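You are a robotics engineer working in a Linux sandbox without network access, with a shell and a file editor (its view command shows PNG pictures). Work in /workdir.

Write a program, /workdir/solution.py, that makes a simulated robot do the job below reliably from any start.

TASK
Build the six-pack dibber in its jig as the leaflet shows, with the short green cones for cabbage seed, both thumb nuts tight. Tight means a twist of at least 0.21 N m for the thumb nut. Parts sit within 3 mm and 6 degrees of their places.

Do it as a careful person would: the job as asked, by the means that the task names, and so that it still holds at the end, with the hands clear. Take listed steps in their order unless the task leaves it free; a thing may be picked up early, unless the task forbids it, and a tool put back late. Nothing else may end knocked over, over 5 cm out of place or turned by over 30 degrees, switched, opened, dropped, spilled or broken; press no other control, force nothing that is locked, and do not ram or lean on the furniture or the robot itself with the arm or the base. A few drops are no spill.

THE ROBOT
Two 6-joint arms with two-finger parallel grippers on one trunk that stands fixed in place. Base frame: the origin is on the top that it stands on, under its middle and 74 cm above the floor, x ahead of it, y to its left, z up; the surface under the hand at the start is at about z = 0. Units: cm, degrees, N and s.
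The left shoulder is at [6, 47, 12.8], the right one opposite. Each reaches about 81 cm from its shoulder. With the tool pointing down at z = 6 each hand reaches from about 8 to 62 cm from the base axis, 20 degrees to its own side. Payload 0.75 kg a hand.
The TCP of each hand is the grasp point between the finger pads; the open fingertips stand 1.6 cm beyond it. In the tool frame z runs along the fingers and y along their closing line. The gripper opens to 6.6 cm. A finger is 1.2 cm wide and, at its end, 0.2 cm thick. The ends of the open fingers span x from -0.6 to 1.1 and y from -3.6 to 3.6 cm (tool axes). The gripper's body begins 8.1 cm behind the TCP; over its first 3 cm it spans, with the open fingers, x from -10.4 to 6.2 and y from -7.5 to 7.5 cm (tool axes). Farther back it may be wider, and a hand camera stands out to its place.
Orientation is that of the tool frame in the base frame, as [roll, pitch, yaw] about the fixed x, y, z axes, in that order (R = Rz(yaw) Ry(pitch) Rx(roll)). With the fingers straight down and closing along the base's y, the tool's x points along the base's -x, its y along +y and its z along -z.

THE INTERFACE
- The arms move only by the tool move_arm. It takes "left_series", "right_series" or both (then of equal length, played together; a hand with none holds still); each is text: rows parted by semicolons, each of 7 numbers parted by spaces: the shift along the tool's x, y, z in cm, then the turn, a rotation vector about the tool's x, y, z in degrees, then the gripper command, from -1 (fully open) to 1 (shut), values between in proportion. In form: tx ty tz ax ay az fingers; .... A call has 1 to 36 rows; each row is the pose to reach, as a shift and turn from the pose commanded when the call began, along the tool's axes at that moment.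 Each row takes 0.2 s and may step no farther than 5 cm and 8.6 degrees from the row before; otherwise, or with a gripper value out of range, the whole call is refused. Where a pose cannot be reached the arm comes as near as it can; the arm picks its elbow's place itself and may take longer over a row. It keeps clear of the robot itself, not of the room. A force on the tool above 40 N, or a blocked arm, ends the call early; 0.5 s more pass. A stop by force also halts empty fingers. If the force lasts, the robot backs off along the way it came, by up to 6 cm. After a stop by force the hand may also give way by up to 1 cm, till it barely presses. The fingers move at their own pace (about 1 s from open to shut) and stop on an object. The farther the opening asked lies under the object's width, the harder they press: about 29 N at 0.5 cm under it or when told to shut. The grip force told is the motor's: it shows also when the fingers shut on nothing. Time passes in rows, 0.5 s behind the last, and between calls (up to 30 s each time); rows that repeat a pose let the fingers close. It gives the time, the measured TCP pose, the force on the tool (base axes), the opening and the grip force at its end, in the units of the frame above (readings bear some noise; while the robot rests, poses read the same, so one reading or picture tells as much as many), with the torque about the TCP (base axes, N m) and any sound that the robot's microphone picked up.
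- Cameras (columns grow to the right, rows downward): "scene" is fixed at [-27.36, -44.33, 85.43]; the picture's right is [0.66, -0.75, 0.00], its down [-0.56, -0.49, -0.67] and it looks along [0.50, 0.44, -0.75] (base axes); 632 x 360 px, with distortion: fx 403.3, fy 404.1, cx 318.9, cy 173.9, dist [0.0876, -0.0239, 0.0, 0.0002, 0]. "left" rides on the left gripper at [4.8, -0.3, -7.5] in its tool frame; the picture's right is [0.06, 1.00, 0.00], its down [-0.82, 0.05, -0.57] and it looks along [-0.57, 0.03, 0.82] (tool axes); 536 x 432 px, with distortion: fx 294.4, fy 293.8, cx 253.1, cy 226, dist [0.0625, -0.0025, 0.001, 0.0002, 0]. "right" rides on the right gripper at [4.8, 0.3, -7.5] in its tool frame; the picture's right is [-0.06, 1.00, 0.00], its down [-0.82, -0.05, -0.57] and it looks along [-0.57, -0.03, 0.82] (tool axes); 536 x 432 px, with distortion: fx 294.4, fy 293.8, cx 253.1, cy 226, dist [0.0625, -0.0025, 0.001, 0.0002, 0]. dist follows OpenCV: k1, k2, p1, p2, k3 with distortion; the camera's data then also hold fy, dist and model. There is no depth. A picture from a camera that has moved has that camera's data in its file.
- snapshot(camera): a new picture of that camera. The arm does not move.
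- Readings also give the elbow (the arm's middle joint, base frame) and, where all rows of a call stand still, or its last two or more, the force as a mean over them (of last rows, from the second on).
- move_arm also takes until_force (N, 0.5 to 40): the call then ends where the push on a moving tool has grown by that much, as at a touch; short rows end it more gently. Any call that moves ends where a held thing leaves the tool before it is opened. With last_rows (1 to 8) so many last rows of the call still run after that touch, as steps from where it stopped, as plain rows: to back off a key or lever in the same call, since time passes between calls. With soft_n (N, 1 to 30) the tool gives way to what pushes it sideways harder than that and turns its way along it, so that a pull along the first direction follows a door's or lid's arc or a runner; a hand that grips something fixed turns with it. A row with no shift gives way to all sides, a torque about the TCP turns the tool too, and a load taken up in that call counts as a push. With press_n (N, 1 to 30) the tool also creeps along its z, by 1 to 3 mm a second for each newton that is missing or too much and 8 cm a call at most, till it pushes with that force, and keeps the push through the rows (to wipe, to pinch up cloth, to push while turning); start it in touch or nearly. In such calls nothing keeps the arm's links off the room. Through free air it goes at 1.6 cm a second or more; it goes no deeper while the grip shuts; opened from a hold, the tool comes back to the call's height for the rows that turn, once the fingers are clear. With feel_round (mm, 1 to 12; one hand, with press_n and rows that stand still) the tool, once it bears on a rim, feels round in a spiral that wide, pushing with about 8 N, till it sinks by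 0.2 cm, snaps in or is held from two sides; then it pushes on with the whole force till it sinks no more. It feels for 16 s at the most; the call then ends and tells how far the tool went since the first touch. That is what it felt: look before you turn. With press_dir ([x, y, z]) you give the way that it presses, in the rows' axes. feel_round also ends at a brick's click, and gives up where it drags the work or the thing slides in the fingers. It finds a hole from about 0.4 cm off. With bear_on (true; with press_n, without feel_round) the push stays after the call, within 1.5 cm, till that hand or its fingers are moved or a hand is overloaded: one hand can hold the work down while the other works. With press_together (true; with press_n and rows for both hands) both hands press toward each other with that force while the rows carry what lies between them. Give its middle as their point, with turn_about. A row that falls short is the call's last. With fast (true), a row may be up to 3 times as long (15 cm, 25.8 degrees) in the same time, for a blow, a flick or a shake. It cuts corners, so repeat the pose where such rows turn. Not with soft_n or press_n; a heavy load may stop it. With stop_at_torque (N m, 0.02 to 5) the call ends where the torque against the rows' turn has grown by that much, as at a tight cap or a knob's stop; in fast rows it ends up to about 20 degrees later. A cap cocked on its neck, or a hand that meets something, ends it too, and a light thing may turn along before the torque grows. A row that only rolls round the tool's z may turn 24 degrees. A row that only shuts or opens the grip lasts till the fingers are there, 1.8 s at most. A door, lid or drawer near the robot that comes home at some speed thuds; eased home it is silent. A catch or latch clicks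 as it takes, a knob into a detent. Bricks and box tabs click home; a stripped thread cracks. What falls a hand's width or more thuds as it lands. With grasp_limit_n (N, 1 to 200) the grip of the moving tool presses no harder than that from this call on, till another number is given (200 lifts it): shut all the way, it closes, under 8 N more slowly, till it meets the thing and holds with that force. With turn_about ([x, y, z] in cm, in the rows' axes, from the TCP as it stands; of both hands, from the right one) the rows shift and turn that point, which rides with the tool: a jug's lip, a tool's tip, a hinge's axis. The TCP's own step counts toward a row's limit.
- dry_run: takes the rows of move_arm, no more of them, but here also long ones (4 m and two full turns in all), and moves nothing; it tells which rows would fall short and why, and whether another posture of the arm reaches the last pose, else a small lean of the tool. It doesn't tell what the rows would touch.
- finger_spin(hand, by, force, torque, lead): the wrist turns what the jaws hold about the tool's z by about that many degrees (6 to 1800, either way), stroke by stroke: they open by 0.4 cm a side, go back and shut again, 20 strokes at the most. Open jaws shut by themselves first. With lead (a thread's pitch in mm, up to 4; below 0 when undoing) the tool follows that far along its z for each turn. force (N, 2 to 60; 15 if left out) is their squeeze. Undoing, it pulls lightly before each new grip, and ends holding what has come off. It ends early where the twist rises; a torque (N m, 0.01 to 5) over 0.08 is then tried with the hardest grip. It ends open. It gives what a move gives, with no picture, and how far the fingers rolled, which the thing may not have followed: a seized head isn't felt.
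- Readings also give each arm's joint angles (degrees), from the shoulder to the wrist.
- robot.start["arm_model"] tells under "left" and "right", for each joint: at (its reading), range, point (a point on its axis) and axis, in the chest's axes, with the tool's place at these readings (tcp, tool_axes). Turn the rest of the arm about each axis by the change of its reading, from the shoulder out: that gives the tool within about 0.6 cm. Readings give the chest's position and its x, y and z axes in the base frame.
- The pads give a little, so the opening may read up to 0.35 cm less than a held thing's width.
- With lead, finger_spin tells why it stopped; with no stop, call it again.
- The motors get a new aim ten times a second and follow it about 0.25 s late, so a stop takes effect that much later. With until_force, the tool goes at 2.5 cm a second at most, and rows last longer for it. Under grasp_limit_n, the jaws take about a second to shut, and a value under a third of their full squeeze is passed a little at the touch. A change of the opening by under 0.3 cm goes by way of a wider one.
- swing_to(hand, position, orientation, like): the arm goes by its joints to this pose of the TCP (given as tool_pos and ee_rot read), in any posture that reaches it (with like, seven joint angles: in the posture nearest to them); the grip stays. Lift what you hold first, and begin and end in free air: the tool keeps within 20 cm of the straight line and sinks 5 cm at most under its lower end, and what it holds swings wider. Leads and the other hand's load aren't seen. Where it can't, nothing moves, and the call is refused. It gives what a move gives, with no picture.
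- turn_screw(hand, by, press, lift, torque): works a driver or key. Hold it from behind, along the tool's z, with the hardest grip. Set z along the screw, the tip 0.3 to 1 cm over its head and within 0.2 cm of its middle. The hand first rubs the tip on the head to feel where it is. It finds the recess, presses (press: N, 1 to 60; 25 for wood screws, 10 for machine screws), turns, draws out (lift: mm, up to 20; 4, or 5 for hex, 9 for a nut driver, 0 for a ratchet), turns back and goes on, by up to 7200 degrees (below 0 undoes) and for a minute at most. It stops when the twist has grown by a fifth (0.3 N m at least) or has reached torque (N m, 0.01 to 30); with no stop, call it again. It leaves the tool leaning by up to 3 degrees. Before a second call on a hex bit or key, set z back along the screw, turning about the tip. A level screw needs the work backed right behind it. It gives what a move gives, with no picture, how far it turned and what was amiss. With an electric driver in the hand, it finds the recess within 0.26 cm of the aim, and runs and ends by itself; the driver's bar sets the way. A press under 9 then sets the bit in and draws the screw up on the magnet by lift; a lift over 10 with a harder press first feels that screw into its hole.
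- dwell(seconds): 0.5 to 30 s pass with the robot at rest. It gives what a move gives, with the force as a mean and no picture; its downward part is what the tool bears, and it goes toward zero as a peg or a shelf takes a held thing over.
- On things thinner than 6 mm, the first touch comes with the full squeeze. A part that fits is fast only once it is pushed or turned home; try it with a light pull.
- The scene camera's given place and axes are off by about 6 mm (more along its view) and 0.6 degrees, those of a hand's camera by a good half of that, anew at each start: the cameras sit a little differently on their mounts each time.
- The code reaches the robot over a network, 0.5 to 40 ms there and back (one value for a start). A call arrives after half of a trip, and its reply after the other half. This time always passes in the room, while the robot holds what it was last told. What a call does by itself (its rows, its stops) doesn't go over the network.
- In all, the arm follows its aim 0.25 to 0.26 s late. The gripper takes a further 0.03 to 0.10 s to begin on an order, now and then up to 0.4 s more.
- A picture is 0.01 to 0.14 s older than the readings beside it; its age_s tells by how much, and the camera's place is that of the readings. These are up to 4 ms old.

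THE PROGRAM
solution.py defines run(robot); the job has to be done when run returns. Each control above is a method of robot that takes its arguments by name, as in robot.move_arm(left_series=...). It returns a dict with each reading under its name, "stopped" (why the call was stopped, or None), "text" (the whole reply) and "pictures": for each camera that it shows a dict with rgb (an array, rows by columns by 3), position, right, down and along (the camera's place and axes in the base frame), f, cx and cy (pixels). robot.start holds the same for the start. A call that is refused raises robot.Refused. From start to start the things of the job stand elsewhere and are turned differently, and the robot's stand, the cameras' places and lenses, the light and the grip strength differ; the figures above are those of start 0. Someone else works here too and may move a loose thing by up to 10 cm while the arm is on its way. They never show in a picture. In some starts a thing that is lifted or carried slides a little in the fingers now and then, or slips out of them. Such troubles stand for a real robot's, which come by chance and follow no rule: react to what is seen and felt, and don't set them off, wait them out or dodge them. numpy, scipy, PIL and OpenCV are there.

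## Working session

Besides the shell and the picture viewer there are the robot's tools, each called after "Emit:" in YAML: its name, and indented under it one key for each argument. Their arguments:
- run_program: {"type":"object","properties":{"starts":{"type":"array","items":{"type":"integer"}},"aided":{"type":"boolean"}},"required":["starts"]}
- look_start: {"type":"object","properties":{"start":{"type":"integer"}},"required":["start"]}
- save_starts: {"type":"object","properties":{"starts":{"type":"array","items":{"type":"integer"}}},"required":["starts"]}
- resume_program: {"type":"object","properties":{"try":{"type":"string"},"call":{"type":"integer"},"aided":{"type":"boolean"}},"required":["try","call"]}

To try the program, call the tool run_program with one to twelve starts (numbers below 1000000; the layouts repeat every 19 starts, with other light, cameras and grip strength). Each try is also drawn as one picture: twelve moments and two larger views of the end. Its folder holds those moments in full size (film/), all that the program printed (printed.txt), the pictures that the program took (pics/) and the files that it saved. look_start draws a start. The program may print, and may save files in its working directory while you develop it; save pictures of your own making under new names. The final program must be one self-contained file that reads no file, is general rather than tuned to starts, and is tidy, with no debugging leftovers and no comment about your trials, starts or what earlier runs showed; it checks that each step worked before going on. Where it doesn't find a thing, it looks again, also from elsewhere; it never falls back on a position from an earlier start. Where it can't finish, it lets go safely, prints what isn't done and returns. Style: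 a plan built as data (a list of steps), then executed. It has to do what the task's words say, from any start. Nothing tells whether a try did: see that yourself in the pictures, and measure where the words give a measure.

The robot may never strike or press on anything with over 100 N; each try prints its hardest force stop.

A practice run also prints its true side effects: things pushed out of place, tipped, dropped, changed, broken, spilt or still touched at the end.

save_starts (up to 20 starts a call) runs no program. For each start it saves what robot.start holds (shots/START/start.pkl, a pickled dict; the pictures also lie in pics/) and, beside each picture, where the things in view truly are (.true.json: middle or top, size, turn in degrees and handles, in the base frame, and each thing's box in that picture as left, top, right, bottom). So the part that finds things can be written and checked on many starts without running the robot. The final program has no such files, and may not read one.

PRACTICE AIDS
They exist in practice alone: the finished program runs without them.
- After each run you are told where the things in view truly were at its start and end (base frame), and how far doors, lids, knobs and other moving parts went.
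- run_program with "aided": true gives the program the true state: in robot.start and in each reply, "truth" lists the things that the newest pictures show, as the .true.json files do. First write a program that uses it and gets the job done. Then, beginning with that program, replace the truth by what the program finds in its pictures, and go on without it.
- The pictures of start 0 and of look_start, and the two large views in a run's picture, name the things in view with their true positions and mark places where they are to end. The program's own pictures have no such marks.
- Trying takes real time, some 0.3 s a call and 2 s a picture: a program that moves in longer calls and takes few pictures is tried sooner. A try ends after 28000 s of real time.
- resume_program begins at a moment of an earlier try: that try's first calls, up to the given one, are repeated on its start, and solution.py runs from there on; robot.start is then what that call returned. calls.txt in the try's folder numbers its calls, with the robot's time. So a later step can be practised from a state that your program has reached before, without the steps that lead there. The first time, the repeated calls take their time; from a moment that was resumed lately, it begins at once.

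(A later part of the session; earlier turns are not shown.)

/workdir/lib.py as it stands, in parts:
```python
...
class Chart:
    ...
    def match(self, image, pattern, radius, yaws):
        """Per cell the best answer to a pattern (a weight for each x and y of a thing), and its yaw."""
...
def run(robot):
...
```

Emit:
run_program:
  starts: [44,45,46,47,48,49,50,51,52,53,54,55]
  aided: true

```text
start 44: the program ran to its end; ended at 1626 s after 678 calls; force stops 0; side effects: sd handle was dropped, not set down; sd keeper was dropped, not set down; picture: runs/028_start44/film.png
truly, at the start (base frame, cm): short cone middle [20.8, 33.3, 2.0], turned 92.0 degrees; short cone middle [38.2, 36.5, 2.0], turned 82.0 degrees; short cone middle [10.4, 10.7, 2.0], turned 14.0 degrees; short cone middle [36.1, 19.3, 2.0], turned 46.0 degrees; short cone middle [16.8, 25.3, 2.0], turned -36.0 degrees; short cone middle [41.8, 3.9, 2.0], turned 28.0 degrees; keeper plate middle [12.8, -28.3, 0.6], turned 111.0 degrees; dibber handle middle [11.5, -13.1, 1.0], turned 15.0 degrees; spacer middle [40.4, 17.1, 2.0], turned -64.0 degrees; spacer middle [22.6, -27.0, 2.0], turned -56.0 degrees; thumb nut middle [15.5, 35.8, 0.9], turned -10.0 degrees; thumb nut middle [10.2, 7.3, 0.9], turned -25.0 degrees; dibber plate middle [30.0, 5.0, 9.7], turned -90.0 degrees; cone block middle [28.0, 32.0, 3.1], turned -90.0 degrees; long cone middle [25.6, 34.3, 4.1], turned -90.0 degrees; leaflet middle [57.2, 4.1, 13.3], turned -92.0 degrees
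truly, at the end (base frame, cm): 
GAVE UP start the two thumb nuts calls 678 cpu 355 ['dropped on purpose', 'dropped on purpose', 'the short cone is not where it was', 'the short cone does not go down into its place', 'the short cone is not in its place', 'dropped on purpose']

start 45: the program ran to its end; ended at 2867 s after 1251 calls; force stops 0; side effects: sd handle was dropped, not set down; sd keeper was dropped, not set down; picture: runs/028_start45/film.png
truly, at the start (base frame, cm): short cone middle [38.1, 28.3, 2.0], turned 126.0 degrees; short cone middle [22.0, -7.4, 2.0], turned 50.0 degrees; short cone middle [20.6, -15.3, 2.0], turned -5.0 degrees; short cone middle [21.0, 26.5, 2.0], turned 91.0 degrees; short cone middle [18.5, 7.7, 2.0], turned -88.0 degrees; short cone middle [39.0, 17.9, 2.0], turned 26.0 degrees; keeper plate middle [17.0, -29.3, 0.6], turned -59.0 degrees; dibber handle middle [28.9, -32.6, 1.0], turned -98.0 degrees; spacer middle [47.2, -27.2, 2.0], turned 43.0 degrees; spacer middle [60.3, -29.5, 2.0], turned -126.0 degrees; thumb nut middle [46.3, -7.4, 0.9], turned -24.0 degrees; thumb nut middle [46.7, -20.9, 0.9], turned -178.0 degrees; dibber plate middle [30.0, -5.0, 9.7], turned -90.0 degrees; long cone middle [25.6, 24.3, 4.1], turned -90.0 degrees; cone block middle [28.0, 22.0, 3.1], turned -90.0 degrees; long cone middle [30.4, 28.9, 4.1], turned -90.0 degrees
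truly, at the end (base frame, cm): short cone middle [32.1, -9.1, 4.7], turned 31.0 degrees; short cone middle [32.2, -5.0, 4.7], turned -23.0 degrees; short cone middle [28.1, -9.1, 4.7], turned 33.0 degrees; short cone middle [28.1, -1.0, 4.7], turned -69.0 degrees; short cone middle [32.2, -0.9, 4.7], turned 161.0 degrees; keeper plate middle [30.1, -5.1, 7.3], turned -90.0 degrees; dibber handle middle [30.1, -5.0, 12.9], turned -90.0 degrees; spacer middle [30.1, 2.4, 9.9], turned 82.0 degrees; spacer middle [30.1, -12.5, 9.9], turned 88.0 degrees; thumb nut middle [49.1, -4.9, 1.2], turned 157.0 degrees; thumb nut middle [30.1, -12.4, 15.4], turned 123.0 degrees; long cone middle [30.4, 28.9, 4.1], turned -90.0 degrees; long cone middle [25.6, 24.3, 4.1], turned -90.0 degrees; dibber plate middle [30.1, -5.0, 9.7], turned -90.0 degrees; cone block middle [28.0, 22.0, 3.1], turned -90.0 degrees; leaflet middle [59.8, -3.1, 13.3], turned -90.0 degrees
GAVE UP start the two thumb nuts calls 1251 cpu 347 ['dropped on purpose', 'dropped on purpose', 'the short cone is not where it was', 'the short cone is not in its place', 'the short cone is not where it was', 'the short cone does not go down into its place']

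start 46: the program ran to its end; ended at 2009 s after 785 calls; force stops 0; side effects: none; picture: runs/028_start46/film.png
truly, at the start (base frame, cm): short cone middle [14.5, 29.2, 2.0], turned -72.0 degrees; short cone middle [32.5, 11.7, 1.4], turned 80.0 degrees; short cone middle [36.4, 9.9, 2.0], turned -45.0 degrees; short cone middle [20.9, 14.2, 2.0], turned 18.0 degrees; short cone middle [31.6, 18.1, 2.0], turned 81.0 degrees; short cone middle [22.0, -12.1, 2.0], turned 73.0 degrees; keeper plate middle [17.8, -25.6, 0.6], turned -85.0 degrees; dibber handle middle [35.4, -11.5, 1.0], turned 96.0 degrees; spacer middle [30.8, -34.7, 2.0], turned 127.0 degrees; spacer middle [26.8, -18.2, 2.0], turned 48.0 degrees; thumb nut middle [32.0, -26.8, 0.9], turned -170.0 degrees; thumb nut middle [8.1, -19.7, 0.9], turned -31.0 degrees; dibber plate middle [25.0, 0.0, 9.7], turned -90.0 degrees; leaflet middle [53.0, 2.5, 13.3], turned -82.0 degrees; cone block middle [27.8, 28.6, 3.1], turned -81.0 degrees; long cone middle [25.1, 30.5, 4.1], turned -81.0 degrees
truly, at the end (base frame, cm): short cone middle [23.0, -0.1, 4.7], turned 45.0 degrees; short cone middle [22.9, -4.2, 4.7], turned -146.0 degrees; short cone middle [23.0, 3.9, 4.7], turned 44.0 degrees; keeper plate middle [25.1, 0.0, 7.3], turned -90.0 degrees; dibber handle middle [25.0, 0.0, 12.9], turned -90.0 degrees; spacer middle [25.0, 7.4, 9.9], turned 78.0 degrees; spacer middle [25.1, -7.4, 9.9], turned 115.0 degrees; thumb nut middle [25.0, 7.3, 15.5], turned -63.0 degrees; thumb nut middle [25.0, -7.5, 15.5], turned -123.0 degrees; dibber plate middle [25.0, -0.1, 9.7], turned -90.0 degrees; long cone middle [29.2, 35.8, 4.1], turned -81.0 degrees; long cone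 middle [25.2, 30.6, 4.1], turned -81.0 degrees; cone block middle [27.9, 28.7, 3.1], turned -81.0 degrees; leaflet middle [53.0, 2.5, 13.3], turned -82.0 degrees
DONE calls 785 cpu 434 ['dropped on purpose', 'dropped on purpose', 'the short cone is not in its place', 'dropped on purpose', 'dropped on purpose', 'the spacer is not where it was']

start 47: the program ran to its end; ended at 1691 s after 751 calls; force stops 0; side effects: none; picture: runs/028_start47/film.png
truly, at the start (base frame, cm): short cone middle [35.1, 10.3, 2.0], turned -137.0 degrees; short cone middle [47.8, 29.4, 2.0], turned 167.0 degrees; short cone middle [51.4, 17.6, 2.0], turned 3.0 degrees; short cone middle [26.0, 12.7, 2.0], turned -60.0 degrees; short cone middle [27.5, 24.1, 2.0], turned 115.0 degrees; short cone middle [36.1, 35.1, 2.0], turned -107.0 degrees; keeper plate middle [21.5, -15.9, 0.6], turned 128.0 degrees; dibber handle middle [29.1, -40.8, 1.0], turned -163.0 degrees; spacer middle [40.5, -31.6, 2.0], turned -65.0 degrees; spacer middle [48.5, -0.9, 2.0], turned -37.0 degrees; thumb nut middle [50.3, -20.2, 0.9], turned -148.0 degrees; thumb nut middle [43.1, -23.0, 0.9], turned 115.0 degrees; long cone middle [35.6, 26.8, 4.1], turned -88.0 degrees; cone block middle [38.1, 24.5, 3.1], turned -88.0 degrees; dibber plate middle [40.0, -5.0, 9.7], turned -90.0 degrees; long cone middle [40.3, 31.5, 4.1], turned -88.0 degrees
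truly, at the end (base frame, cm): short cone middle [38.1, -9.2, 4.7], turned -114.0 degrees; short cone middle [42.1, -1.0, 4.7], turned -94.0 degrees; short cone middle [38.1, -5.1, 4.7], turned 29.0 degrees; short cone middle [41.9, -8.0, 2.0], turned 107.0 degrees; short cone middle [38.0, -1.0, 4.7], turned -178.0 degrees; short cone middle [42.2, -5.1, 4.7], turned -14.0 degrees; keeper plate middle [21.5, -15.9, 0.6], turned 128.0 degrees; dibber handle middle [29.1, -40.8, 1.0], turned -163.0 degrees; spacer middle [40.5, -31.6, 2.0], turned -65.0 degrees; spacer middle [48.5, -0.9, 2.0], turned -37.0 degrees; thumb nut middle [50.3, -20.2, 0.9], turned -148.0 degrees; thumb nut middle [43.1, -23.0, 0.9], turned 115.0 degrees; long cone middle [40.3, 31.5, 4.1], turned -88.0 degrees; dibber plate middle [40.1, -5.1, 9.7], turned -90.0 degrees; long cone middle [35.6, 26.7, 4.1], turned -88.0 degrees; cone block middle [38.1, 24.5, 3.1], turned -88.0 degrees
GAVE UP set the six short green cones in the plate calls 751 cpu 190 ['dropped on purpose', 'dropped on purpose', 'the short cone is not in its place', 'a short cone is not to be seen', 'a short cone is not to be seen', 'a short cone is not to be seen']

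start 48: the program ran to its end; ended at 1988 s after 816 calls; force stops 0; side effects: sd keeper was dropped, not set down; sd handle was dropped, not set down; picture: runs/028_start48/film.png
truly, at the start (base frame, cm): short cone middle [22.0, 27.8, 2.0], turned 18.0 degrees; short cone middle [27.8, 33.2, 2.0], turned -44.0 degrees; short cone middle [35.2, 7.7, 2.0], turned -3.0 degrees; short cone middle [46.3, 15.1, 2.0], turned 35.0 degrees; short cone middle [18.9, 16.5, 2.0], turned 120.0 degrees; short cone middle [25.2, 17.6, 2.0], turned -100.0 degrees; keeper plate middle [23.0, -34.4, 0.6], turned 156.0 degrees; dibber handle middle [44.3, -29.1, 1.0], turned -99.0 degrees; spacer middle [46.4, -13.5, 2.0], turned -68.0 degrees; spacer middle [19.6, -12.7, 2.0], turned -41.0 degrees; thumb nut middle [12.9, -9.2, 0.9], turned -75.0 degrees; thumb nut middle [26.7, -48.3, 0.9], turned 166.0 degrees; dibber plate middle [35.0, -10.0, 9.7], turned -90.0 degrees; long cone middle [35.3, 18.4, 4.1], turned -67.0 degrees; cone block middle [38.4, 17.2, 3.1], turned -67.0 degrees; long cone middle [38.0, 24.5, 4.1], turned -67.0 degrees
truly, at the end (base frame, cm): short cone middle [37.0, -10.0, 4.7], turned -168.0 degrees; short cone middle [37.1, -5.9, 4.7], turned -77.0 degrees; keeper plate middle [35.0, -10.0, 7.3], turned 90.0 degrees; dibber handle middle [35.0, -10.0, 12.9], turned -90.0 degrees; spacer middle [35.1, -2.6, 9.9], turned -91.0 degrees; thumb nut middle [35.1, -2.6, 15.4], turned 59.0 degrees; thumb nut middle [34.9, -17.4, 15.4], turned 1.0 degrees; dibber plate middle [35.0, -10.0, 9.7], turned -91.0 degrees; long cone middle [35.3, 18.4, 4.1], turned -67.0 degrees; cone block middle [38.4, 17.2, 3.1], turned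 -67.0 degrees; long cone middle [38.0, 24.5, 4.1], turned -67.0 degrees; leaflet middle [63.1, -15.5, 13.3], turned -95.0 degrees
DONE calls 816 cpu 330 ['the short cone is not where it was', 'dropped on purpose', 'dropped on purpose', 'the short cone is not where it was', 'the short cone is not where it was', 'dropped on purpose']

start 49: the program ran to its end; ended at 1735 s after 736 calls; force stops 1, the hardest at 42 N; side effects: sd handle was dropped, not set down; sd keeper was dropped, not set down; picture: runs/028_start49/film.png
truly, at the start (base frame, cm): short cone middle [42.0, 26.3, 2.0], turned -43.0 degrees; short cone middle [46.2, -2.9, 2.0], turned 86.0 degrees; short cone middle [24.3, -24.3, 0.8], turned 46.0 degrees; short cone middle [43.1, 19.3, 2.0], turned -123.0 degrees; short cone middle [20.1, 19.4, 2.0], turned -98.0 degrees; short cone middle [23.6, 14.7, 2.0], turned 52.0 degrees; keeper plate middle [44.8, -35.0, 0.6], turned 90.0 degrees; dibber handle middle [30.8, -36.7, 1.0], turned -104.0 degrees; spacer middle [13.8, -17.7, 2.0], turned 129.0 degrees; spacer middle [42.6, -7.4, 2.0], turned 55.0 degrees; thumb nut middle [45.3, 8.9, 0.9], turned -17.0 degrees; thumb nut middle [5.6, -29.0, 0.9], turned -17.0 degrees; long cone middle [30.6, 19.3, 4.1], turned -90.0 degrees; dibber plate middle [35.0, -10.0, 9.7], turned -90.0 degrees; cone block middle [33.0, 17.0, 3.1], turned -90.0 degrees; long cone middle [35.4, 23.9, 4.1], turned -90.0 degrees
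truly, at the end (base frame, cm): short cone middle [33.0, -6.0, 4.7], turned 142.0 degrees; short cone middle [32.9, -14.1, 4.7], turned -163.0 degrees; keeper plate middle [35.0, -10.1, 7.3], turned -90.0 degrees; dibber handle middle [35.0, -10.1, 12.9], turned 90.0 degrees; spacer middle [35.1, -2.7, 9.9], turned 126.0 degrees; spacer middle [35.0, -17.5, 9.9], turned 157.0 degrees; thumb nut middle [35.0, -2.7, 15.5], turned -105.0 degrees; thumb nut middle [35.0, -17.5, 15.4], turned 161.0 degrees; dibber plate middle [35.0, -10.1, 9.7], turned -90.0 degrees; cone block middle [33.0, 17.0, 3.1], turned -90.0 degrees; long cone middle [30.6, 19.3, 4.1], turned -90.0 degrees; long cone middle [35.4, 23.9, 4.1], turned -90.0 degrees; leaflet middle [64.4, -12.4, 13.3], turned -84.0 degrees
DONE calls 736 cpu 261 ['dropped on purpose', 'dropped on purpose', 'the short cone is not in its place', 'dropped on purpose', 'dropped on purpose', 'the hand does not get to its place']

start 50: the program ran to its end; ended at 1607 s after 713 calls; force stops 0; side effects: none; picture: runs/028_start50/film.png
truly, at the start (base frame, cm): short cone middle [31.5, 34.1, 2.0], turned 157.0 degrees; short cone middle [50.2, 21.3, 2.0], turned 94.0 degrees; short cone middle [28.2, 12.3, 2.0], turned -121.0 degrees; short cone middle [32.1, -4.3, 2.0], turned -145.0 degrees; short cone middle [30.5, 20.9, 2.0], turned 115.0 degrees; short cone middle [46.7, 11.6, 2.0], turned 51.0 degrees; keeper plate middle [31.8, -29.5, 0.6], turned 82.0 degrees; dibber handle middle [39.9, -35.4, 1.0], turned -91.0 degrees; spacer middle [14.0, -24.0, 2.0], turned -15.0 degrees; thumb nut middle [49.0, 18.8, 0.9], turned 57.0 degrees; thumb nut middle [24.3, -11.3, 0.9],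 turned -176.0 degrees; dibber plate middle [40.0, -5.0, 9.7], turned -90.0 degrees; long cone middle [34.9, 25.2, 4.1], turned -92.0 degrees; cone block middle [37.2, 22.8, 3.1], turned -92.0 degrees; long cone middle [39.8, 29.6, 4.1], turned -92.0 degrees; leaflet middle [66.7, -7.5, 13.3], turned -88.0 degrees
truly, at the end (base frame, cm): short cone middle [42.1, -9.0, 4.7], turned -150.0 degrees; short cone middle [42.2, -5.0, 4.7], turned 50.0 degrees; short cone middle [42.2, -0.8, 5.5], turned -93.0 degrees; short cone middle [41.7, 0.9, 7.7], turned 30.0 degrees; short cone middle [38.0, -4.9, 4.7], turned 90.0 degrees; short cone middle [38.0, -0.8, 4.7], turned 114.0 degrees; keeper plate middle [31.8, -29.5, 0.6], turned 82.0 degrees; dibber handle middle [39.9, -35.4, 1.0], turned -91.0 degrees; spacer middle [53.1, -6.9, 2.0], turned 47.0 degrees; spacer middle [14.0, -24.0, 2.0], turned -15.0 degrees; thumb nut middle [49.0, 18.8, 0.9], turned 57.0 degrees; thumb nut middle [24.3, -11.3, 0.9], turned -176.0 degrees; long cone middle [39.8, 29.6, 4.1], turned -92.0 degrees; dibber plate middle [40.1, -4.9, 9.7], turned -90.0 degrees; long cone middle [34.9, 25.2, 4.1], turned -92.0 degrees; leaflet middle [66.7, -7.5, 13.3], turned -88.0 degrees
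GAVE UP set the six short green cones in the plate calls 713 cpu 224 ['dropped on purpose', 'dropped on purpose', 'the short cone is not where it was', 'a short cone is not to be seen', 'a short cone is not to be seen', 'a short cone is not to be seen']

start 51: the program ran to its end; ended at 1676 s after 755 calls; force stops 0; side effects: none; picture: runs/028_start51/film.png
truly, at the start (base frame, cm): short cone middle [51.9, 25.3, 2.0], turned -175.0 degrees; short cone middle [38.2, 44.0, 2.0], turned 127.0 degrees; short cone middle [49.7, 14.4, 2.0], turned -82.0 degrees; short cone middle [31.5, 0.5, 2.0], turned 144.0 degrees; short cone middle [28.1, 27.6, 2.0], turned -155.0 degrees; short cone middle [26.5, 39.8, 2.0], turned -57.0 degrees; keeper plate middle [29.9, -25.9, 0.6], turned -85.0 degrees; dibber handle middle [55.7, -31.0, 1.0], turned -173.0 degrees; spacer middle [50.1, -3.6, 2.0], turned 169.0 degrees; thumb nut middle [14.9, -1.8, 0.9], turned -125.0 degrees; thumb nut middle [50.1, 10.1, 0.9], turned -17.0 degrees; dibber plate middle [40.0, 5.0, 9.7], turned -90.0 degrees; long cone middle [35.6, 34.3, 4.1], turned -90.0 degrees; cone block middle [38.0, 32.0, 3.1], turned -90.0 degrees; long cone middle [40.4, 38.9, 4.1], turned -90.0 degrees; leaflet middle [66.6, 3.5, 13.3], turned -95.0 degrees
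truly, at the end (base frame, cm): short cone middle [38.1, 5.0, 4.7], turned -168.0 degrees; short cone middle [42.1, 0.9, 4.7], turned 109.0 degrees; short cone middle [38.1, 9.0, 4.7], turned -32.0 degrees; short cone middle [42.2, 4.9, 4.7], turned -179.0 degrees; short cone middle [38.1, 0.9, 4.7], turned -134.0 degrees; keeper plate middle [40.1, 5.0, 7.3], turned 90.0 degrees; dibber handle middle [55.7, -31.0, 1.0], turned -173.0 degrees; spacer middle [40.1, 12.3, 9.9], turned -110.0 degrees; spacer middle [40.1, -2.5, 9.9], turned -154.0 degrees; thumb nut middle [14.9, -1.8, 0.9], turned -125.0 degrees; thumb nut middle [50.1, 10.1, 0.9], turned -17.0 degrees; long cone middle [40.4, 38.9, 4.1], turned -90.0 degrees; long cone middle [35.6, 34.3, 4.1], turned -90.0 degrees; cone block middle [38.0, 32.0, 3.1], turned -90.0 degrees; dibber plate middle [40.1, 4.9, 9.7], turned -90.0 degrees; leaflet middle [66.6, 3.5, 13.3], turned -95.0 degrees
GAVE UP slide the two spacers onto the studs calls 755 cpu 188 ['dropped on purpose', 'dropped on purpose', 'dropped on purpose', 'dropped on purpose', 'the spacer is not in its place', 'a spacer is not to be seen']

start 52: the program ran to its end; ended at 2375 s after 935 calls; force stops 0; side effects: none; picture: runs/028_start52/film.png
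truly, at the start (base frame, cm): short cone middle [10.6, 21.8, 2.0], turned 104.0 degrees; short cone middle [30.4, 11.5, 2.0], turned 103.0 degrees; short cone middle [31.2, 28.5, 2.0], turned -97.0 degrees; short cone middle [14.2, 14.3, 2.0], turned 163.0 degrees; short cone middle [17.1, 34.1, 2.0], turned 16.0 degrees; short cone middle [16.8, 5.6, 2.0], turned -59.0 degrees; keeper plate middle [12.2, -31.3, 0.6], turned 51.0 degrees; dibber handle middle [28.4, -30.9, 1.0], turned 79.0 degrees; spacer middle [34.4, -23.3, 2.0], turned -24.0 degrees; spacer middle [45.9, -28.0, 2.0], turned 172.0 degrees; thumb nut middle [5.4, -11.2, 0.9], turned -85.0 degrees; thumb nut middle [36.2, -15.8, 0.9], turned 64.0 degrees; dibber plate middle [25.0, -5.0, 9.7], turned -90.0 degrees; leaflet middle [52.8, 0.8, 13.3], turned -89.0 degrees; cone block middle [23.0, 22.0, 3.1], turned -90.0 degrees; long cone middle [20.6, 24.3, 4.1], turned -90.0 degrees
truly, at the end (base frame, cm): short cone middle [27.1, -9.2, 4.7], turned -59.0 degrees; short cone middle [22.9, -5.1, 4.7], turned 133.0 degrees; short cone middle [23.0, -1.0, 4.7], turned 135.0 degrees; short cone middle [23.1, -9.2, 4.7], turned 106.0 degrees; short cone middle [19.5, 29.3, 8.2], turned 16.0 degrees; short cone middle [27.1, -1.0, 4.7], turned 1.0 degrees; keeper plate middle [12.2, -31.3, 0.6], turned 51.0 degrees; dibber handle middle [28.4, -30.9, 1.0], turned 79.0 degrees; spacer middle [34.4, -23.3, 2.0], turned -24.0 degrees; spacer middle [45.9, -28.0, 2.0], turned 172.0 degrees; thumb nut middle [5.4, -11.2, 0.9], turned -85.0 degrees; thumb nut middle [36.2, -15.8, 0.9], turned 64.0 degrees; long cone middle [25.4, 28.9, 4.1], turned -90.0 degrees; long cone middle [20.6, 24.3, 4.1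], turned -90.0 degrees; cone block middle [23.0, 22.0, 3.1], turned -90.0 degrees; leaflet middle [52.8, 0.8, 13.3], turned -89.0 degrees
GAVE UP set the six short green cones in the plate calls 935 cpu 385 ['dropped on purpose', 'dropped on purpose', 'the short cone is not where it was', 'the short cone cannot be set down as it sits in th', 'the short cone does not go down into its place', 'the short cone is not where it was']

start 53: the program ran to its end; ended at 2519 s after 1092 calls; force stops 0; side effects: none; picture: runs/028_start53/film.png
truly, at the start (base frame, cm): short cone middle [20.2, 40.1, 2.0], turned -115.0 degrees; short cone middle [39.1, 12.9, 2.0], turned 36.0 degrees; short cone middle [40.0, 35.7, 2.0], turned 146.0 degrees; short cone middle [18.6, 3.5, 2.0], turned -107.0 degrees; short cone middle [41.1, 6.8, 2.0], turned -128.0 degrees; short cone middle [38.6, 20.0, 2.0], turned 125.0 degrees; keeper plate middle [47.1, -29.6, 0.6], turned 122.0 degrees; dibber handle middle [28.2, -20.8, 1.0], turned 9.0 degrees; spacer middle [22.5, 5.2, 2.0], turned -161.0 degrees; spacer middle [20.7, 15.1, 2.0], turned 146.0 degrees; thumb nut middle [38.7, 27.1, 0.9], turned 132.0 degrees; thumb nut middle [15.7, -31.4, 0.9], turned 44.0 degrees; dibber plate middle [30.0, 5.0, 9.7], turned -90.0 degrees; long cone middle [25.6, 34.3, 4.1], turned -90.0 degrees; cone block middle [28.0, 32.0, 3.1], turned -90.0 degrees; long cone middle [30.4, 38.9, 4.1], turned -90.0 degrees
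truly, at the end (base frame, cm): short cone middle [32.1, 1.0, 4.7], turned 136.0 degrees; short cone middle [28.0, 5.1, 4.7], turned 96.0 degrees; short cone middle [28.0, 1.0, 4.7], turned 74.0 degrees; short cone middle [28.0, 9.2, 4.7], turned -105.0 degrees; short cone middle [32.0, 9.2, 4.7], turned 164.0 degrees; short cone middle [32.1, 5.1, 4.7], turned -173.0 degrees; keeper plate middle [30.1, 5.0, 7.3], turned -90.0 degrees; dibber handle middle [30.1, 5.1, 12.9], turned -90.0 degrees; spacer middle [30.1, 12.5, 9.9], turned 91.0 degrees; spacer middle [30.1, -2.3, 9.9], turned -170.0 degrees; thumb nut middle [36.7, 31.8, 1.6], turned -164.0 degrees; thumb nut middle [30.1, -2.3, 15.5], turned -108.0 degrees; long cone middle [30.4, 38.9, 4.1], turned -90.0 degrees; long cone middle [25.6, 34.3, 4.1], turned -90.0 degrees; cone block middle [28.0, 32.0, 3.1], turned -90.0 degrees; dibber plate middle [30.1, 5.1, 9.7], turned -90.0 degrees
GAVE UP start the two thumb nuts calls 1092 cpu 318 ['dropped on purpose', 'dropped on purpose', 'the short cone does not go down into its place', 'dropped on purpose', 'dropped on purpose', 'the spacer is not where it was']

start 54: the program ran to its end; ended at 1765 s after 769 calls; force stops 0; side effects: none; picture: runs/028_start54/film.png
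truly, at the start (base frame, cm): short cone middle [24.9, 26.0, 2.0], turned 4.0 degrees; short cone middle [31.7, -3.1, 2.0], turned -154.0 degrees; short cone middle [47.8, 3.5, 2.0], turned -7.0 degrees; short cone middle [32.9, 2.4, 2.0], turned -159.0 degrees; short cone middle [46.5, 35.5, 2.0], turned -14.0 degrees; short cone middle [51.0, 11.9, 2.0], turned -176.0 degrees; keeper plate middle [23.8, -24.0, 0.6], turned 42.0 degrees; dibber handle middle [38.0, -31.3, 1.0], turned 105.0 degrees; spacer middle [41.2, -15.9, 2.0], turned -138.0 degrees; spacer middle [52.8, 3.7, 2.0], turned 94.0 degrees; thumb nut middle [51.2, -13.0, 0.9], turned -76.0 degrees; thumb nut middle [18.7, 0.8, 0.9], turned -71.0 degrees; dibber plate middle [40.0, 5.0, 9.7], turned -90.0 degrees; long cone middle [35.6, 34.3, 4.1], turned -90.0 degrees; cone block middle [38.0, 32.0, 3.1], turned -90.0 degrees; long cone middle [40.4, 38.9, 4.1], turned -90.0 degrees
truly, at the end (base frame, cm): short cone middle [36.2, 8.5, 6.5], turned -15.0 degrees; short cone middle [38.0, 5.0, 4.7], turned -53.0 degrees; short cone middle [38.1, 9.1, 4.7], turned 34.0 degrees; short cone middle [42.2, 4.9, 4.7], turned 143.0 degrees; short cone middle [42.2, 9.1, 4.7], turned -179.0 degrees; short cone middle [42.2, 0.8, 4.7], turned 164.0 degrees; keeper plate middle [23.8, -24.0, 0.6], turned 42.0 degrees; dibber handle middle [38.0, -31.3, 1.0], turned 105.0 degrees; spacer middle [41.2, -15.9, 2.0], turned -138.0 degrees; spacer middle [52.8, 3.7, 2.0], turned 94.0 degrees; thumb nut middle [51.2, -13.0, 0.9], turned -76.0 degrees; thumb nut middle [18.7, 0.8, 0.9], turned -71.0 degrees; long cone middle [40.4, 38.9, 4.1], turned -90.0 degrees; long cone middle [35.6, 34.3, 4.1],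 turned -90.0 degrees; cone block middle [38.0, 32.0, 3.1], turned -90.0 degrees; dibber plate middle [40.1, 5.0, 9.7], turned -90.0 degrees
GAVE UP set the six short green cones in the plate calls 769 cpu 247 ['dropped on purpose', 'dropped on purpose', 'the short cone does not go down into its place', 'the short cone is not where it was', 'a short cone is not to be seen', 'a short cone is not to be seen']

start 55: the program ran to its end; ended at 1539 s after 683 calls; force stops 0; side effects: none; picture: runs/028_start55/film.png
truly, at the start (base frame, cm): short cone middle [30.3, 34.2, 2.0], turned -91.0 degrees; short cone middle [30.6, -3.5, 2.0], turned -127.0 degrees; short cone middle [51.6, 19.2, 2.0], turned 35.0 degrees; short cone middle [32.0, 4.6, 2.0], turned 31.0 degrees; short cone middle [46.2, 25.4, 2.0], turned -132.0 degrees; keeper plate middle [16.8, -27.3, 0.6], turned -37.0 degrees; dibber handle middle [19.5, -2.5, 1.0], turned 45.0 degrees; spacer middle [54.3, -21.0, 2.0], turned -119.0 degrees; spacer middle [30.2, -25.6, 2.0], turned -137.0 degrees; thumb nut middle [29.8, -17.7, 0.9], turned 169.0 degrees; thumb nut middle [50.4, 10.6, 0.9], turned -112.0 degrees; dibber plate middle [40.0, 5.0, 9.7], turned -90.0 degrees; long cone middle [35.6, 34.3, 4.1], turned -90.0 degrees; cone block middle [38.0, 32.0, 3.1], turned -90.0 degrees; long cone middle [40.4, 38.9, 4.1], turned -90.0 degrees; leaflet middle [68.7, -0.9, 13.3], turned -88.0 degrees
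truly, at the end (base frame, cm): short cone middle [42.1, 5.0, 4.7], turned -136.0 degrees; short cone middle [42.1, 1.0, 4.7], turned -121.0 degrees; short cone middle [42.1, 9.1, 4.7], turned -7.0 degrees; keeper plate middle [40.0, 5.1, 7.3], turned -90.0 degrees; dibber handle middle [40.1, 5.0, 12.9], turned 90.0 degrees; spacer middle [40.1, -2.3, 9.9], turned -139.0 degrees; thumb nut middle [40.1, -2.4, 15.5], turned -169.0 degrees; thumb nut middle [40.1, 12.4, 15.4], turned -20.0 degrees; dibber plate middle [40.1, 5.0, 9.7], turned -90.0 degrees; cone block middle [38.0, 32.0, 3.1], turned -90.0 degrees; long cone middle [35.6, 34.3, 4.1], turned -90.0 degrees; long cone middle [40.4, 38.9, 4.1], turned -90.0 degrees; leaflet middle [68.7, -0.9, 13.3], turned -88.0 degrees
DONE calls 683 cpu 259 ['dropped on purpose', 'dropped on purpose', 'a short cone had to be tipped over or pushed out i', 'the short cone has left the grip', 'the short cone is not in its place', 'dropped on purpose']
```

```bash
cd /workdir
for s in 44 45 46 47 48 49; do echo "== $s"; grep -h "Setback\|SEARCHED\|DROPPED\|ERROR\|REFUSED\|force on" runs/028_start$s/out.txt | grep -v "on purpose" | sed "s/Setback in '[^']*': /! /; s/  */ /g; s/SEARCHED [a-z ]*truth/  T/; s/missing \[\]//; s/short cone/cone/" | uniq -c | sed 's/^ *1 //; s/^ *//' | cut -c1-170 | head -34; done
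```

```text
== 44
DROPPED cone [31.54 5.46 17.58]
T [([30.5, 5.1, 6.5], 76), ([30.2, 5.5, 6.5], 76), ([31.6, 5.8, 15.0], 0)] found [([30.4, 5.5, 6.5], 77)] 
DROPPED cone [36.34 16.82 12.76]
T [([35.9, 19.3, 4.9], 2), ([36.2, 17.0, 10.2], 2), ([37.9, 17.5, 1.4], 51)] found [([30.4, 5.5, 6.5], 77), ([38.0, 17.4, 1.3], 48)] 
T [([41.2, -0.5, 0.8], 76), ([31.1, 6.6, 6.5], 76), ([30.9, 6.4, 6.5], 76)] found [([38.0, 17.4, 1.3], 48), ([41.3, -0.6, 0.8], 75), ([31.3, 6.5, 6.5], 77)] 
! the cone is not where it was
T [([38.0, 17.3, 1.3], 52), ([37.9, 17.5, 1.4], 51), ([38.0, 17.4, 1.7], 52)] found [([38.2, 17.2, 1.3], 49)] 
! the cone does not go down into its place
T [([32.0, 9.0, 6.9], 2), ([32.0, 9.0, 8.5], 2), ([32.0, 8.9, 8.8], 3)] found [] 
! the cone is not in its place
DROPPED keeper plate [29.34 3. 24.55]
T [([18.2, 7.1, 0.6], 180), ([29.2, 4.0, 23.5], 1), ([13.1, -28.3, 3.6], 0)] found [([18.3, 7.1, 0.7], 0)] 
DROPPED spacer [34.07 12.84 22.22]
T [([40.6, 17.1, 4.6], 1), ([43.8, 15.4, 0.9], 90), ([33.9, 13.2, 20.1], 0)] found [([22.5, -27.0, 2.0], 0), ([43.9, 15.2, 0.9], 90)] 
DROPPED handle [24.99 2.03 23.18]
T [([24.8, 2.0, 22.1], 4), ([11.6, -13.0, 4.1], 0), ([8.4, 23.1, 1.2], 90)] found [([8.5, 23.2, 1.0], 86)] 
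T [([14.2, 6.1, 1.5], 31), ([13.9, 6.0, 3.0], 40), ([13.9, 6.1, 4.6], 40)] found [([14.8, 6.8, 1.0], 0)] 
! a handle had to be tipped over or pushed out into the open
DROPPED handle [29.52 5.82 21.84]
T [([20.0, 3.9, 1.0], 180), ([29.5, 6.0, 20.7], 0), ([14.6, 6.8, 3.7], 0)] found [([20.1, 3.8, 1.0], 0)] 
DROPPED thumb nut [26.93 17.01 18.06]
T [([26.7, 20.5, 0.9], 180), ([26.8, 16.6, 16.7], 7), ([15.4, 35.6, 3.9], 1)] found [([8.1, 4.0, 0.9], 0), ([26.8, 20.5, 0.9], 0)] 
! no hand gets at the thumb nut
T [([28.3, 20.7, 0.9], 180), ([26.7, 20.5, 0.9], 180), ([30.1, 12.4, 15.4], 0)] found [([28.5, 20.8, 0.9], 0)] 
! a thumb nut had to be tipped over or pushed out into the open
9 ! no hand gets at the thumb nut
== 45
DROPPED cone [29.71 -5.88 16.48]
T [([21.9, -7.6, 5.0], 1), ([29.5, -5.8, 14.2], 1), ([20.2, -3.0, 2.0], 125)] found [([16.1, -2.6, 0.8], 80)] 
DROPPED cone [ 24.24 -10.52 15.5 ]
T [([20.7, -15.2, 5.0], 0), ([24.4, -10.5, 12.9], 1), ([16.2, -2.4, 0.8], 76)] found [([16.1, -2.6, 0.8], 80), ([17.0, 4.0, 0.7], 76)] 
T [([35.4, 13.3, 2.0], 180), ([19.5, 2.0, 0.8], 76), ([16.8, 4.3, 0.8], 76)] found [([16.1, -2.6, 0.8], 80), ([17.0, 4.0, 0.7], 76), ([35.6, 12.8, 2.0], 179)] 
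! the cone is not where it was
T [([32.4, -0.7, 6.4], 74), ([33.1, -0.4, 7.7], 10), ([32.1, -0.7, 8.9], 1)] found [([35.6, 12.8, 2.0], 179), ([32.5, -1.1, 6.3], 74)] 
! the cone is not in its place
T [([12.6, 11.5, 0.8], 76), ([12.3, 11.3, 1.2], 82), ([12.1, 11.3, 2.7], 82)] found [([12.8, 11.4, 0.7], 78)] 
! the cone is not where it was
T [([12.6, 11.5, 0.8], 76), ([12.1, 11.9, 0.8], 76), ([12.6, 11.6, 3.6], 77)] found [([12.3, 11.8, 0.7], 76)] 
! the cone does not go down into its place
DROPPED keeper plate [ 21.91 -18.89 16.35]
T [([22.2, -19.1, 15.0], 0), ([16.9, -29.5, 3.6], 0)] found [([17.1, -21.2, 0.6], 0)] 
DROPPED spacer [35.52 -3.48 18.83]
T [([38.8, -4.7, 0.9], 90), ([35.4, -3.2, 17.0], 1), ([47.2, -27.5, 4.8], 1)] found [([59.9, -30.3, 1.9], 0), ([38.8, -5.2, 0.8], 90)] 
DROPPED handle [30.88 -8.7 30.25]
T [([30.9, -8.7, 29.1], 1), ([29.1, -32.6, 3.9], 0)] found [([42.6, -8.5, 1.0], 0)] 
DROPPED handle [29.28 -6.02 26.57]
T [([42.7, -7.9, 3.5], 0), ([29.3, -6.0, 25.5], 0)] found [([13.1, -6.5, 1.0], 0)] 
DROPPED thumb nut [ 38.01 -15.76 15.08]
T [([38.4, -15.4, 13.5], 0), ([46.6, -21.1, 3.7], 0), ([49.1, -4.9, 1.2], 34)] found [([48.8, -5.5, 0.9], 0), ([38.2, -15.9, 0.8], 0)] 
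T [([49.1, -4.9, 1.2], 34), ([30.1, -12.4, 15.4], 0)] found [([48.8, -5.5, 0.9], 0)] 
! the thumb nut is not where it was
T [([49.1, -4.9, 1.2], 34), ([30.1, -12.4, 15.4], 0)] found [] missing ['thumb nut']
! the thumb nut is not where it was
T [([49.1, -4.9, 1.2], 34), ([30.1, -12.4, 15.4], 0)] found [([48.8, -5.6, 0.9], 0)] 
! the thumb nut is not where it was
T [([49.1, -4.9, 1.2], 34), ([30.1, -12.4, 15.4], 0)] found [([48.8, -5.5, 0.9], 0)] 
! the thumb nut is not where it was
T [([49.1, -4.9, 1.2], 34), ([30.1, -12.4, 15.4], 0)] found [([48.8, -5.5, 1.0], 0)] 
! the thumb nut is not where it was
T [([49.1, -4.9, 1.2], 34), ([30.1, -12.4, 15.4], 0)] found [([48.9, -5.5, 0.9], 0)] 
! the thumb nut is not where it was
== 46
DROPPED cone [25.89 5.05 25.06]
T [([25.3, 5.0, 7.7], 3), ([32.5, 11.7, 1.4], 51), ([41.6, 1.4, 1.0], 90)] found [([32.9, 11.9, 1.3], 49), ([22.5, -11.9, 1.9], 77), ([42.1, 1.7, 1.1], 90)] 
DROPPED cone [21.29 14.22 12.46]
T [([20.9, 14.2, 5.0], 2), ([20.9, 14.2, 10.0], 2), ([24.3, 17.4, 0.8], 76)] found [([32.9, 11.9, 1.3], 49), ([22.5, -11.9, 1.9], 77), ([42.1, 1.7, 1.1], 90), ([24.8, 17.
T [([27.0, -3.9, 6.8], 2), ([27.0, -3.9, 8.5], 3), ([22.7, -0.1, 6.8], 1)] found [] 
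! the cone is not in its place
DROPPED keeper plate [ 18.58 -25.17 11.08]
T [([18.0, -25.5, 0.6], 0)] found [([18.6, -25.4, 0.5], 0)] 
DROPPED spacer [25.66 -8.9 25. ]
T [([24.1, -21.0, 0.9], 90), ([28.3, -21.2, 0.9], 90), ([25.1, -9.2, 23.3], 0)] found [([28.9, -21.0, 0.9], 90), ([24.7, -20.7, 0.8], 90)] 
T [([13.9, -14.4, 2.4], 8), ([13.9, -14.5, 3.8], 8), ([13.9, -14.3, 5.4], 8)] found [([24.7, -20.7, 0.8], 90), ([14.7, -14.6, 1.8], 0)] 
! the spacer is not where it was
T [([25.8, -9.0, 9.6], 1), ([26.0, -8.6, 14.5], 3), ([26.0, -8.1, 16.8], 2)] found [([26.6, -18.8, 0.8], 90), ([23.3, -22.4, 0.8], 90)] 
! the spacer is not in its place
T [([12.8, -13.8, 2.6], 14), ([12.8, -13.8, 4.0], 14), ([12.8, -13.9, 5.5], 14)] found [([12.9, -13.9, 1.8], 0)] 
! the spacer is not where it was
DROPPED handle [24.99 -0.42 23.15]
T [([35.3, -11.6, 3.6], 0), ([24.6, -0.8, 22.1], 0), ([7.6, 0.1, 1.2], 90)] found [([8.1, 0.3, 1.0], 88)] 
T [([13.7, 24.2, 1.5], 141), ([12.9, 23.5, 1.0], 180), ([13.7, 24.2, 2.9], 141)] found [([13.2, 23.6, 1.1], 0)] 
! a handle had to be tipped over or pushed out into the open
DROPPED handle [24.5 2.21 20.32]
T [([23.9, 2.2, 19.1], 180), ([11.8, 4.3, 1.2], 90), ([12.9, 23.5, 4.1], 180)] found [([12.2, 4.4, 1.2], 92)] 
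T [([23.5, -18.1, 1.7], 142), ([23.4, -18.4, 1.5], 152), ([23.5, -19.0, 1.0], 180)] found [([24.1, -18.9, 0.9], 0)] 
! a handle had to be tipped over or pushed out into the open
DROPPED thumb nut [ 31.43 -15.9 14.18]
T [([31.0, -16.3, 13.0], 1), ([31.9, -26.8, 3.9], 0)] found [([8.7, -19.6, 0.9], 0), ([31.5, -16.1, 0.8], 0)] 
== 47
DROPPED cone [41.14 -1.74 20.78]
T [([41.9, -8.0, 2.0], 76)] found [] missing ['cone']
DROPPED cone [36.75 -0.51 16.28]
T [([41.9, -8.0, 2.0], 76), ([34.6, 10.6, 0.8], 76), ([27.2, 17.2, 0.8], 76)] found [([27.3, 16.9, 0.8], 76), ([34.6, 10.2, 0.8], 76)] missing ['cone']
T [([41.9, -8.0, 2.0], 76)] found [] missing ['cone']
! the cone is not in its place
11 ! a cone is not to be seen
== 48
T [([25.4, 24.2, 0.8], 76)] found [([25.4, 24.3, 0.8], 75)] 
! the cone is not where it was
DROPPED cone [34.13 -4.08 24.75]
T [([35.3, 7.6, 4.4], 0), ([47.5, -9.5, 0.8], 77), ([34.2, -4.0, 22.5], 17)] found [([25.4, 24.3, 0.8], 75), ([47.2, -15.2, 2.1], 123)] 
DROPPED cone [32.12 -8.98 17.55]
T [([33.4, -14.9, 7.7], 180), ([32.6, -9.2, 15.4], 2), ([48.1, -14.7, 0.8], 76)] found [([25.4, 24.3, 0.8], 75), ([33.7, -14.9, 7.7], 178), ([24.8, 20.8, 1.5], 98)] 
T [([25.4, 24.2, 0.8], 76), ([34.1, -16.1, 7.7], 180), ([48.1, -14.7, 0.8], 76)] found [([25.4, 24.3, 0.8], 75), ([33.7, -14.9, 7.7], 178), ([48.3, -14.6, 0.6], 77)] 
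! the cone is not where it was
T [([34.2, -15.9, 7.7], 180), ([33.1, -10.0, 6.8], 3), ([33.1, -10.0, 8.5], 3)] found [([34.5, -15.9, 7.7], 179)] 
! the cone is not where it was
DROPPED keeper plate [ 34.44 -10.72 24.79]
T [([17.5, -12.7, 0.6], 0)] found [([17.8, -12.8, 0.6], 0)] 
DROPPED spacer [ 40.12 -15.34 17.88]
T [([46.4, -13.8, 4.6], 0), ([39.9, -15.6, 16.2], 1), ([49.7, -14.8, 0.9], 90)] found [([11.6, -13.4, 0.9], 90), ([50.0, -14.7, 0.9], 90)] 
T [([15.1, 15.8, 2.9], 2), ([15.2, 15.7, 4.3], 2), ([15.1, 15.8, 5.8], 2)] found [([50.0, -14.7, 0.9], 90), ([15.2, 15.8, 1.9], 0)] 
! the spacer is not where it was
DROPPED handle [ 37.09 -12.56 20.8 ]
T [([47.7, -10.2, 1.0], 180), ([36.8, -12.9, 19.7], 1), ([44.4, -29.1, 3.8], 0)] found [([48.0, -10.1, 0.9], 0)] 
DROPPED handle [ 36.83 -10.09 24.32]
T [([47.7, -10.3, 3.5], 179), ([47.7, -10.2, 1.0], 180), ([36.7, -10.3, 23.2], 180)] found [([52.1, -6.8, 1.0], 0)] 
DROPPED thumb nut [ 31.06 -14.99 19.89]
T [([10.9, -2.5, 0.9], 0)] found [([27.1, -48.3, 0.9], 0), ([11.1, -2.6, 0.9], 0)] 
== 49
DROPPED cone [39.85 -8.25 14.91]
T [([39.7, -7.9, 12.6], 1), ([46.4, -13.0, 2.1], 140), ([48.1, -15.0, 0.8], 76)] found [([24.3, -24.4, 0.6], 76), ([48.2, -15.3, 0.7], 76)] 
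DROPPED cone [39.55 6.91 20.14]
T [([45.9, 3.0, 0.8], 76), ([39.8, 7.6, 17.4], 12), ([23.6, 14.7, 4.4], 3)] found [([24.3, -24.4, 0.6], 76), ([48.2, -15.3, 0.7], 76), ([46.1, 2.8, 0.7], 76)] 
T [([37.1, -10.0, 6.8], 1), ([37.2, -9.9, 8.5], 1), ([37.1, -10.0, 8.6], 1)] found [] 
! the cone is not in its place
DROPPED keeper plate [ 41.24 -16.4 20.38]
T [([50.0, -16.1, 0.6], 180), ([41.0, -16.4, 19.2], 1), ([44.4, -35.0, 3.3], 1)] found [([50.0, -16.4, 0.6], 0)] 
DROPPED spacer [30.07 -4.33 19.38]
T [([24.8, -6.4, 0.9], 90), ([29.7, -4.3, 17.4], 1), ([13.8, -17.8, 4.9], 0)] found [([42.7, -7.7, 2.0], 0), ([25.0, -6.5, 0.9], 90)] 
[390] move_arm: stopped in row 3 (right hand): the force on the tool passed its limit at 42 N (the readings are from after the stop); the commanded pose is now the measur
T [([24.8, -6.4, 0.9], 90), ([35.2, -17.3, 9.9], 0), ([35.1, -17.6, 9.8], 1)] found [([25.0, -6.5, 0.9], 90)] 
! the hand does not get to its place
DROPPED handle [ 35.44 -25.17 20.36]
T [([30.7, -36.7, 4.1], 0), ([35.3, -25.2, 19.4], 0), ([53.4, -22.6, 1.2], 90)] found [([53.4, -22.9, 1.2], 86)] 
T [([48.0, -23.0, 1.2], 90), ([53.4, -22.6, 1.2], 90), ([53.6, -22.6, 1.4], 106)] found [([46.2, -23.4, 1.1], 90)] 
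! a handle had to be tipped over or pushed out into the open
T [([16.0, 10.1, 1.8], 141), ([15.0, 11.2, 1.2], 90), ([16.0, 10.2, 3.2], 141)] found [([15.1, 11.1, 1.4], 68)] 
! a handle had to be tipped over or pushed out into the open
T [([15.0, 11.2, 1.2], 90), ([16.0, 10.1, 1.8], 141), ([16.0, 10.2, 3.2], 141)] found [([15.2, 11.1, 1.3], 90)] 
! the handle is not where it was
T [([14.9, 11.3, 4.2], 90), ([15.0, 11.2, 1.2], 90), ([15.2, 14.8, 7.9], 106)] found [([23.1, 10.4, 1.2], 91)] 
! the handle has left the grip
T [([15.8, 10.2, 1.5], 142), ([15.6, 10.4, 1.4], 156), ([15.1, 10.8, 1.0], 180)] found [([15.3, 10.6, 1.0], 0)] 
! a handle had to be tipped over or pushed out into the open
DROPPED handle [ 33.93 -10.6 23.61]
T [([33.9, -10.2, 22.2], 180), ([15.1, 10.8, 3.4], 180), ([15.1, 10.9, 1.0], 180)] found [([10.2, -5.8, 1.0], 0)] 
DROPPED thumb nut [ 22.09 -17.74 15.37]
T [([22.2, -17.6, 14.1], 0), ([5.4, -29.1, 4.0], 0)] found [([45.5, 8.7, 0.9], 0), ([22.3, -17.8, 0.9], 0)] 
```

```bash
cd /workdir && cat > su.sh <<'E'
#!/bin/bash
# su.sh run... : setbacks with call numbers
for r in "$@"; do echo "== $r"; awk '{ if (match($0,/\[[0-9]+\]/) && RSTART<4) n=substr($0,RSTART+1,RLENGTH-2)+0; if ($0 ~ /^Setback|ERROR|REFUSED|force on the tool passed/ && $0 !~ /on purpose/) {sub(/Setback in .[^:]*: /,""); sub(/short cone/,"cone"); s=substr($0,1,60); if (s==p) c++; else {if (p!="") printf "%d %s%s; ", m, p, (c>1?" x" c:""); p=s; c=1; m=n}} } END {if (p!="") printf "%d %s%s\n", m, p, (c>1?" x" c:"")}' runs/$r/out.txt; done
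E
chmod +x su.sh; ./su.sh 028_start{44,46,47,49,50,51,52,53,54,55}; for s in 50 51 52 53 54; do grep SEARCHED runs/028_start$s/out.txt | tail -2 | cut -c1-220; done
```

```text
== 028_start44
181 the cone is not where it was; 283 the cone does not go down into its place; 316 the cone is not in its place; 552 a handle had to be tipped over or pushed out into the open; 658 no hand gets at the thumb nut; 678 a thumb nut had to be tipped over or pushed out into the ope; 678 no hand gets at the thumb nut x9
== 028_start46
267 the cone is not in its place; 420 the spacer is not where it was; 457 the spacer is not in its place; 537 the spacer is not where it was; 619 a handle had to be tipped over or pushed out into the open x2
== 028_start47
366 the cone is not in its place; 401 a cone is not to be seen x11
== 028_start49
272 the cone is not in its place; 390   [390] move_arm: stopped in row 3 (right hand): the force o; 405 the hand does not get to its place; 506 a handle had to be tipped over or pushed out into the open x2; 555 the handle is not where it was; 583 the handle has left the grip; 612 a handle had to be tipped over or pushed out into the open
== 028_start50
329 the cone is not where it was; 364 a cone is not to be seen x11
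== 028_start51
445 the spacer is not in its place; 510 a spacer is not to be seen x8
== 028_start52
262 the cone is not where it was; 330 the cone cannot be set down as it sits in the fingers; 401 the cone does not go down into its place; 452 the cone is not where it was; 524 the cone does not go down into its place; 587 the cone cannot be set down as it sits in the fingers; 661 a cone is not to be seen; 747 the cone is not where it was; 782 a cone is not to be seen x2; 900 the cone is not where it was; 935 a cone is not to be seen
== 028_start53
220 the cone does not go down into its place; 468 the spacer is not where it was; 583 a handle had to be tipped over or pushed out into the open; 744 a thumb nut is not to be seen x11
== 028_start54
330 the cone does not go down into its place; 415 the cone is not where it was; 451 a cone is not to be seen x10
== 028_start55
283 a cone had to be tipped over or pushed out into the open; 345 the cone has left the grip; 379 the cone is not in its place
SEARCHED short cone truth [([41.7, 0.2, 7.7], 180), ([39.4, -6.8, 6.5], 76), ([37.5, -0.2, 15.8], 1)] found [([41.6, 0.4, 7.7], 179), ([39.2, -6.6, 6.4], 75)] missing []
SEARCHED short cone truth [([42.2, -0.8, 5.5], 14), ([41.7, 0.9, 7.7], 180)] found [] missing ['short cone']
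SEARCHED spacer truth [([25.9, -3.4, 2.0], 180), ([29.6, -9.2, 14.8], 1), ([17.8, -23.3, 5.1], 0)] found [([50.6, -3.2, 1.9], 0), ([26.3, -3.0, 1.9], 0)] missing []
SEARCHED spacer truth [([39.9, 12.4, 9.9], 180)] found [([50.6, -3.2, 1.9], 0)] missing ['spacer']
SEARCHED short cone truth [([19.5, 29.3, 8.2], 0)] found [] missing ['short cone']
SEARCHED short cone truth [([19.5, 29.3, 8.2], 0)] found [] missing ['short cone']
SEARCHED handle truth [([14.6, -10.5, 1.5], 141), ([14.8, -10.7, 1.4], 153), ([14.6, -10.5, 2.9], 141)] found [([14.8, -10.9, 1.0], 0)] missing []
SEARCHED thumb nut truth [([36.7, 31.8, 1.6], 90)] found [([15.1, -31.3, 0.8], 0)] missing ['thumb nut']
SEARCHED short cone truth [([36.2, 8.5, 6.5], 76)] found [] missing ['short cone']
SEARCHED short cone truth [([36.2, 8.5, 6.5], 76)] found [] missing ['short cone']
```

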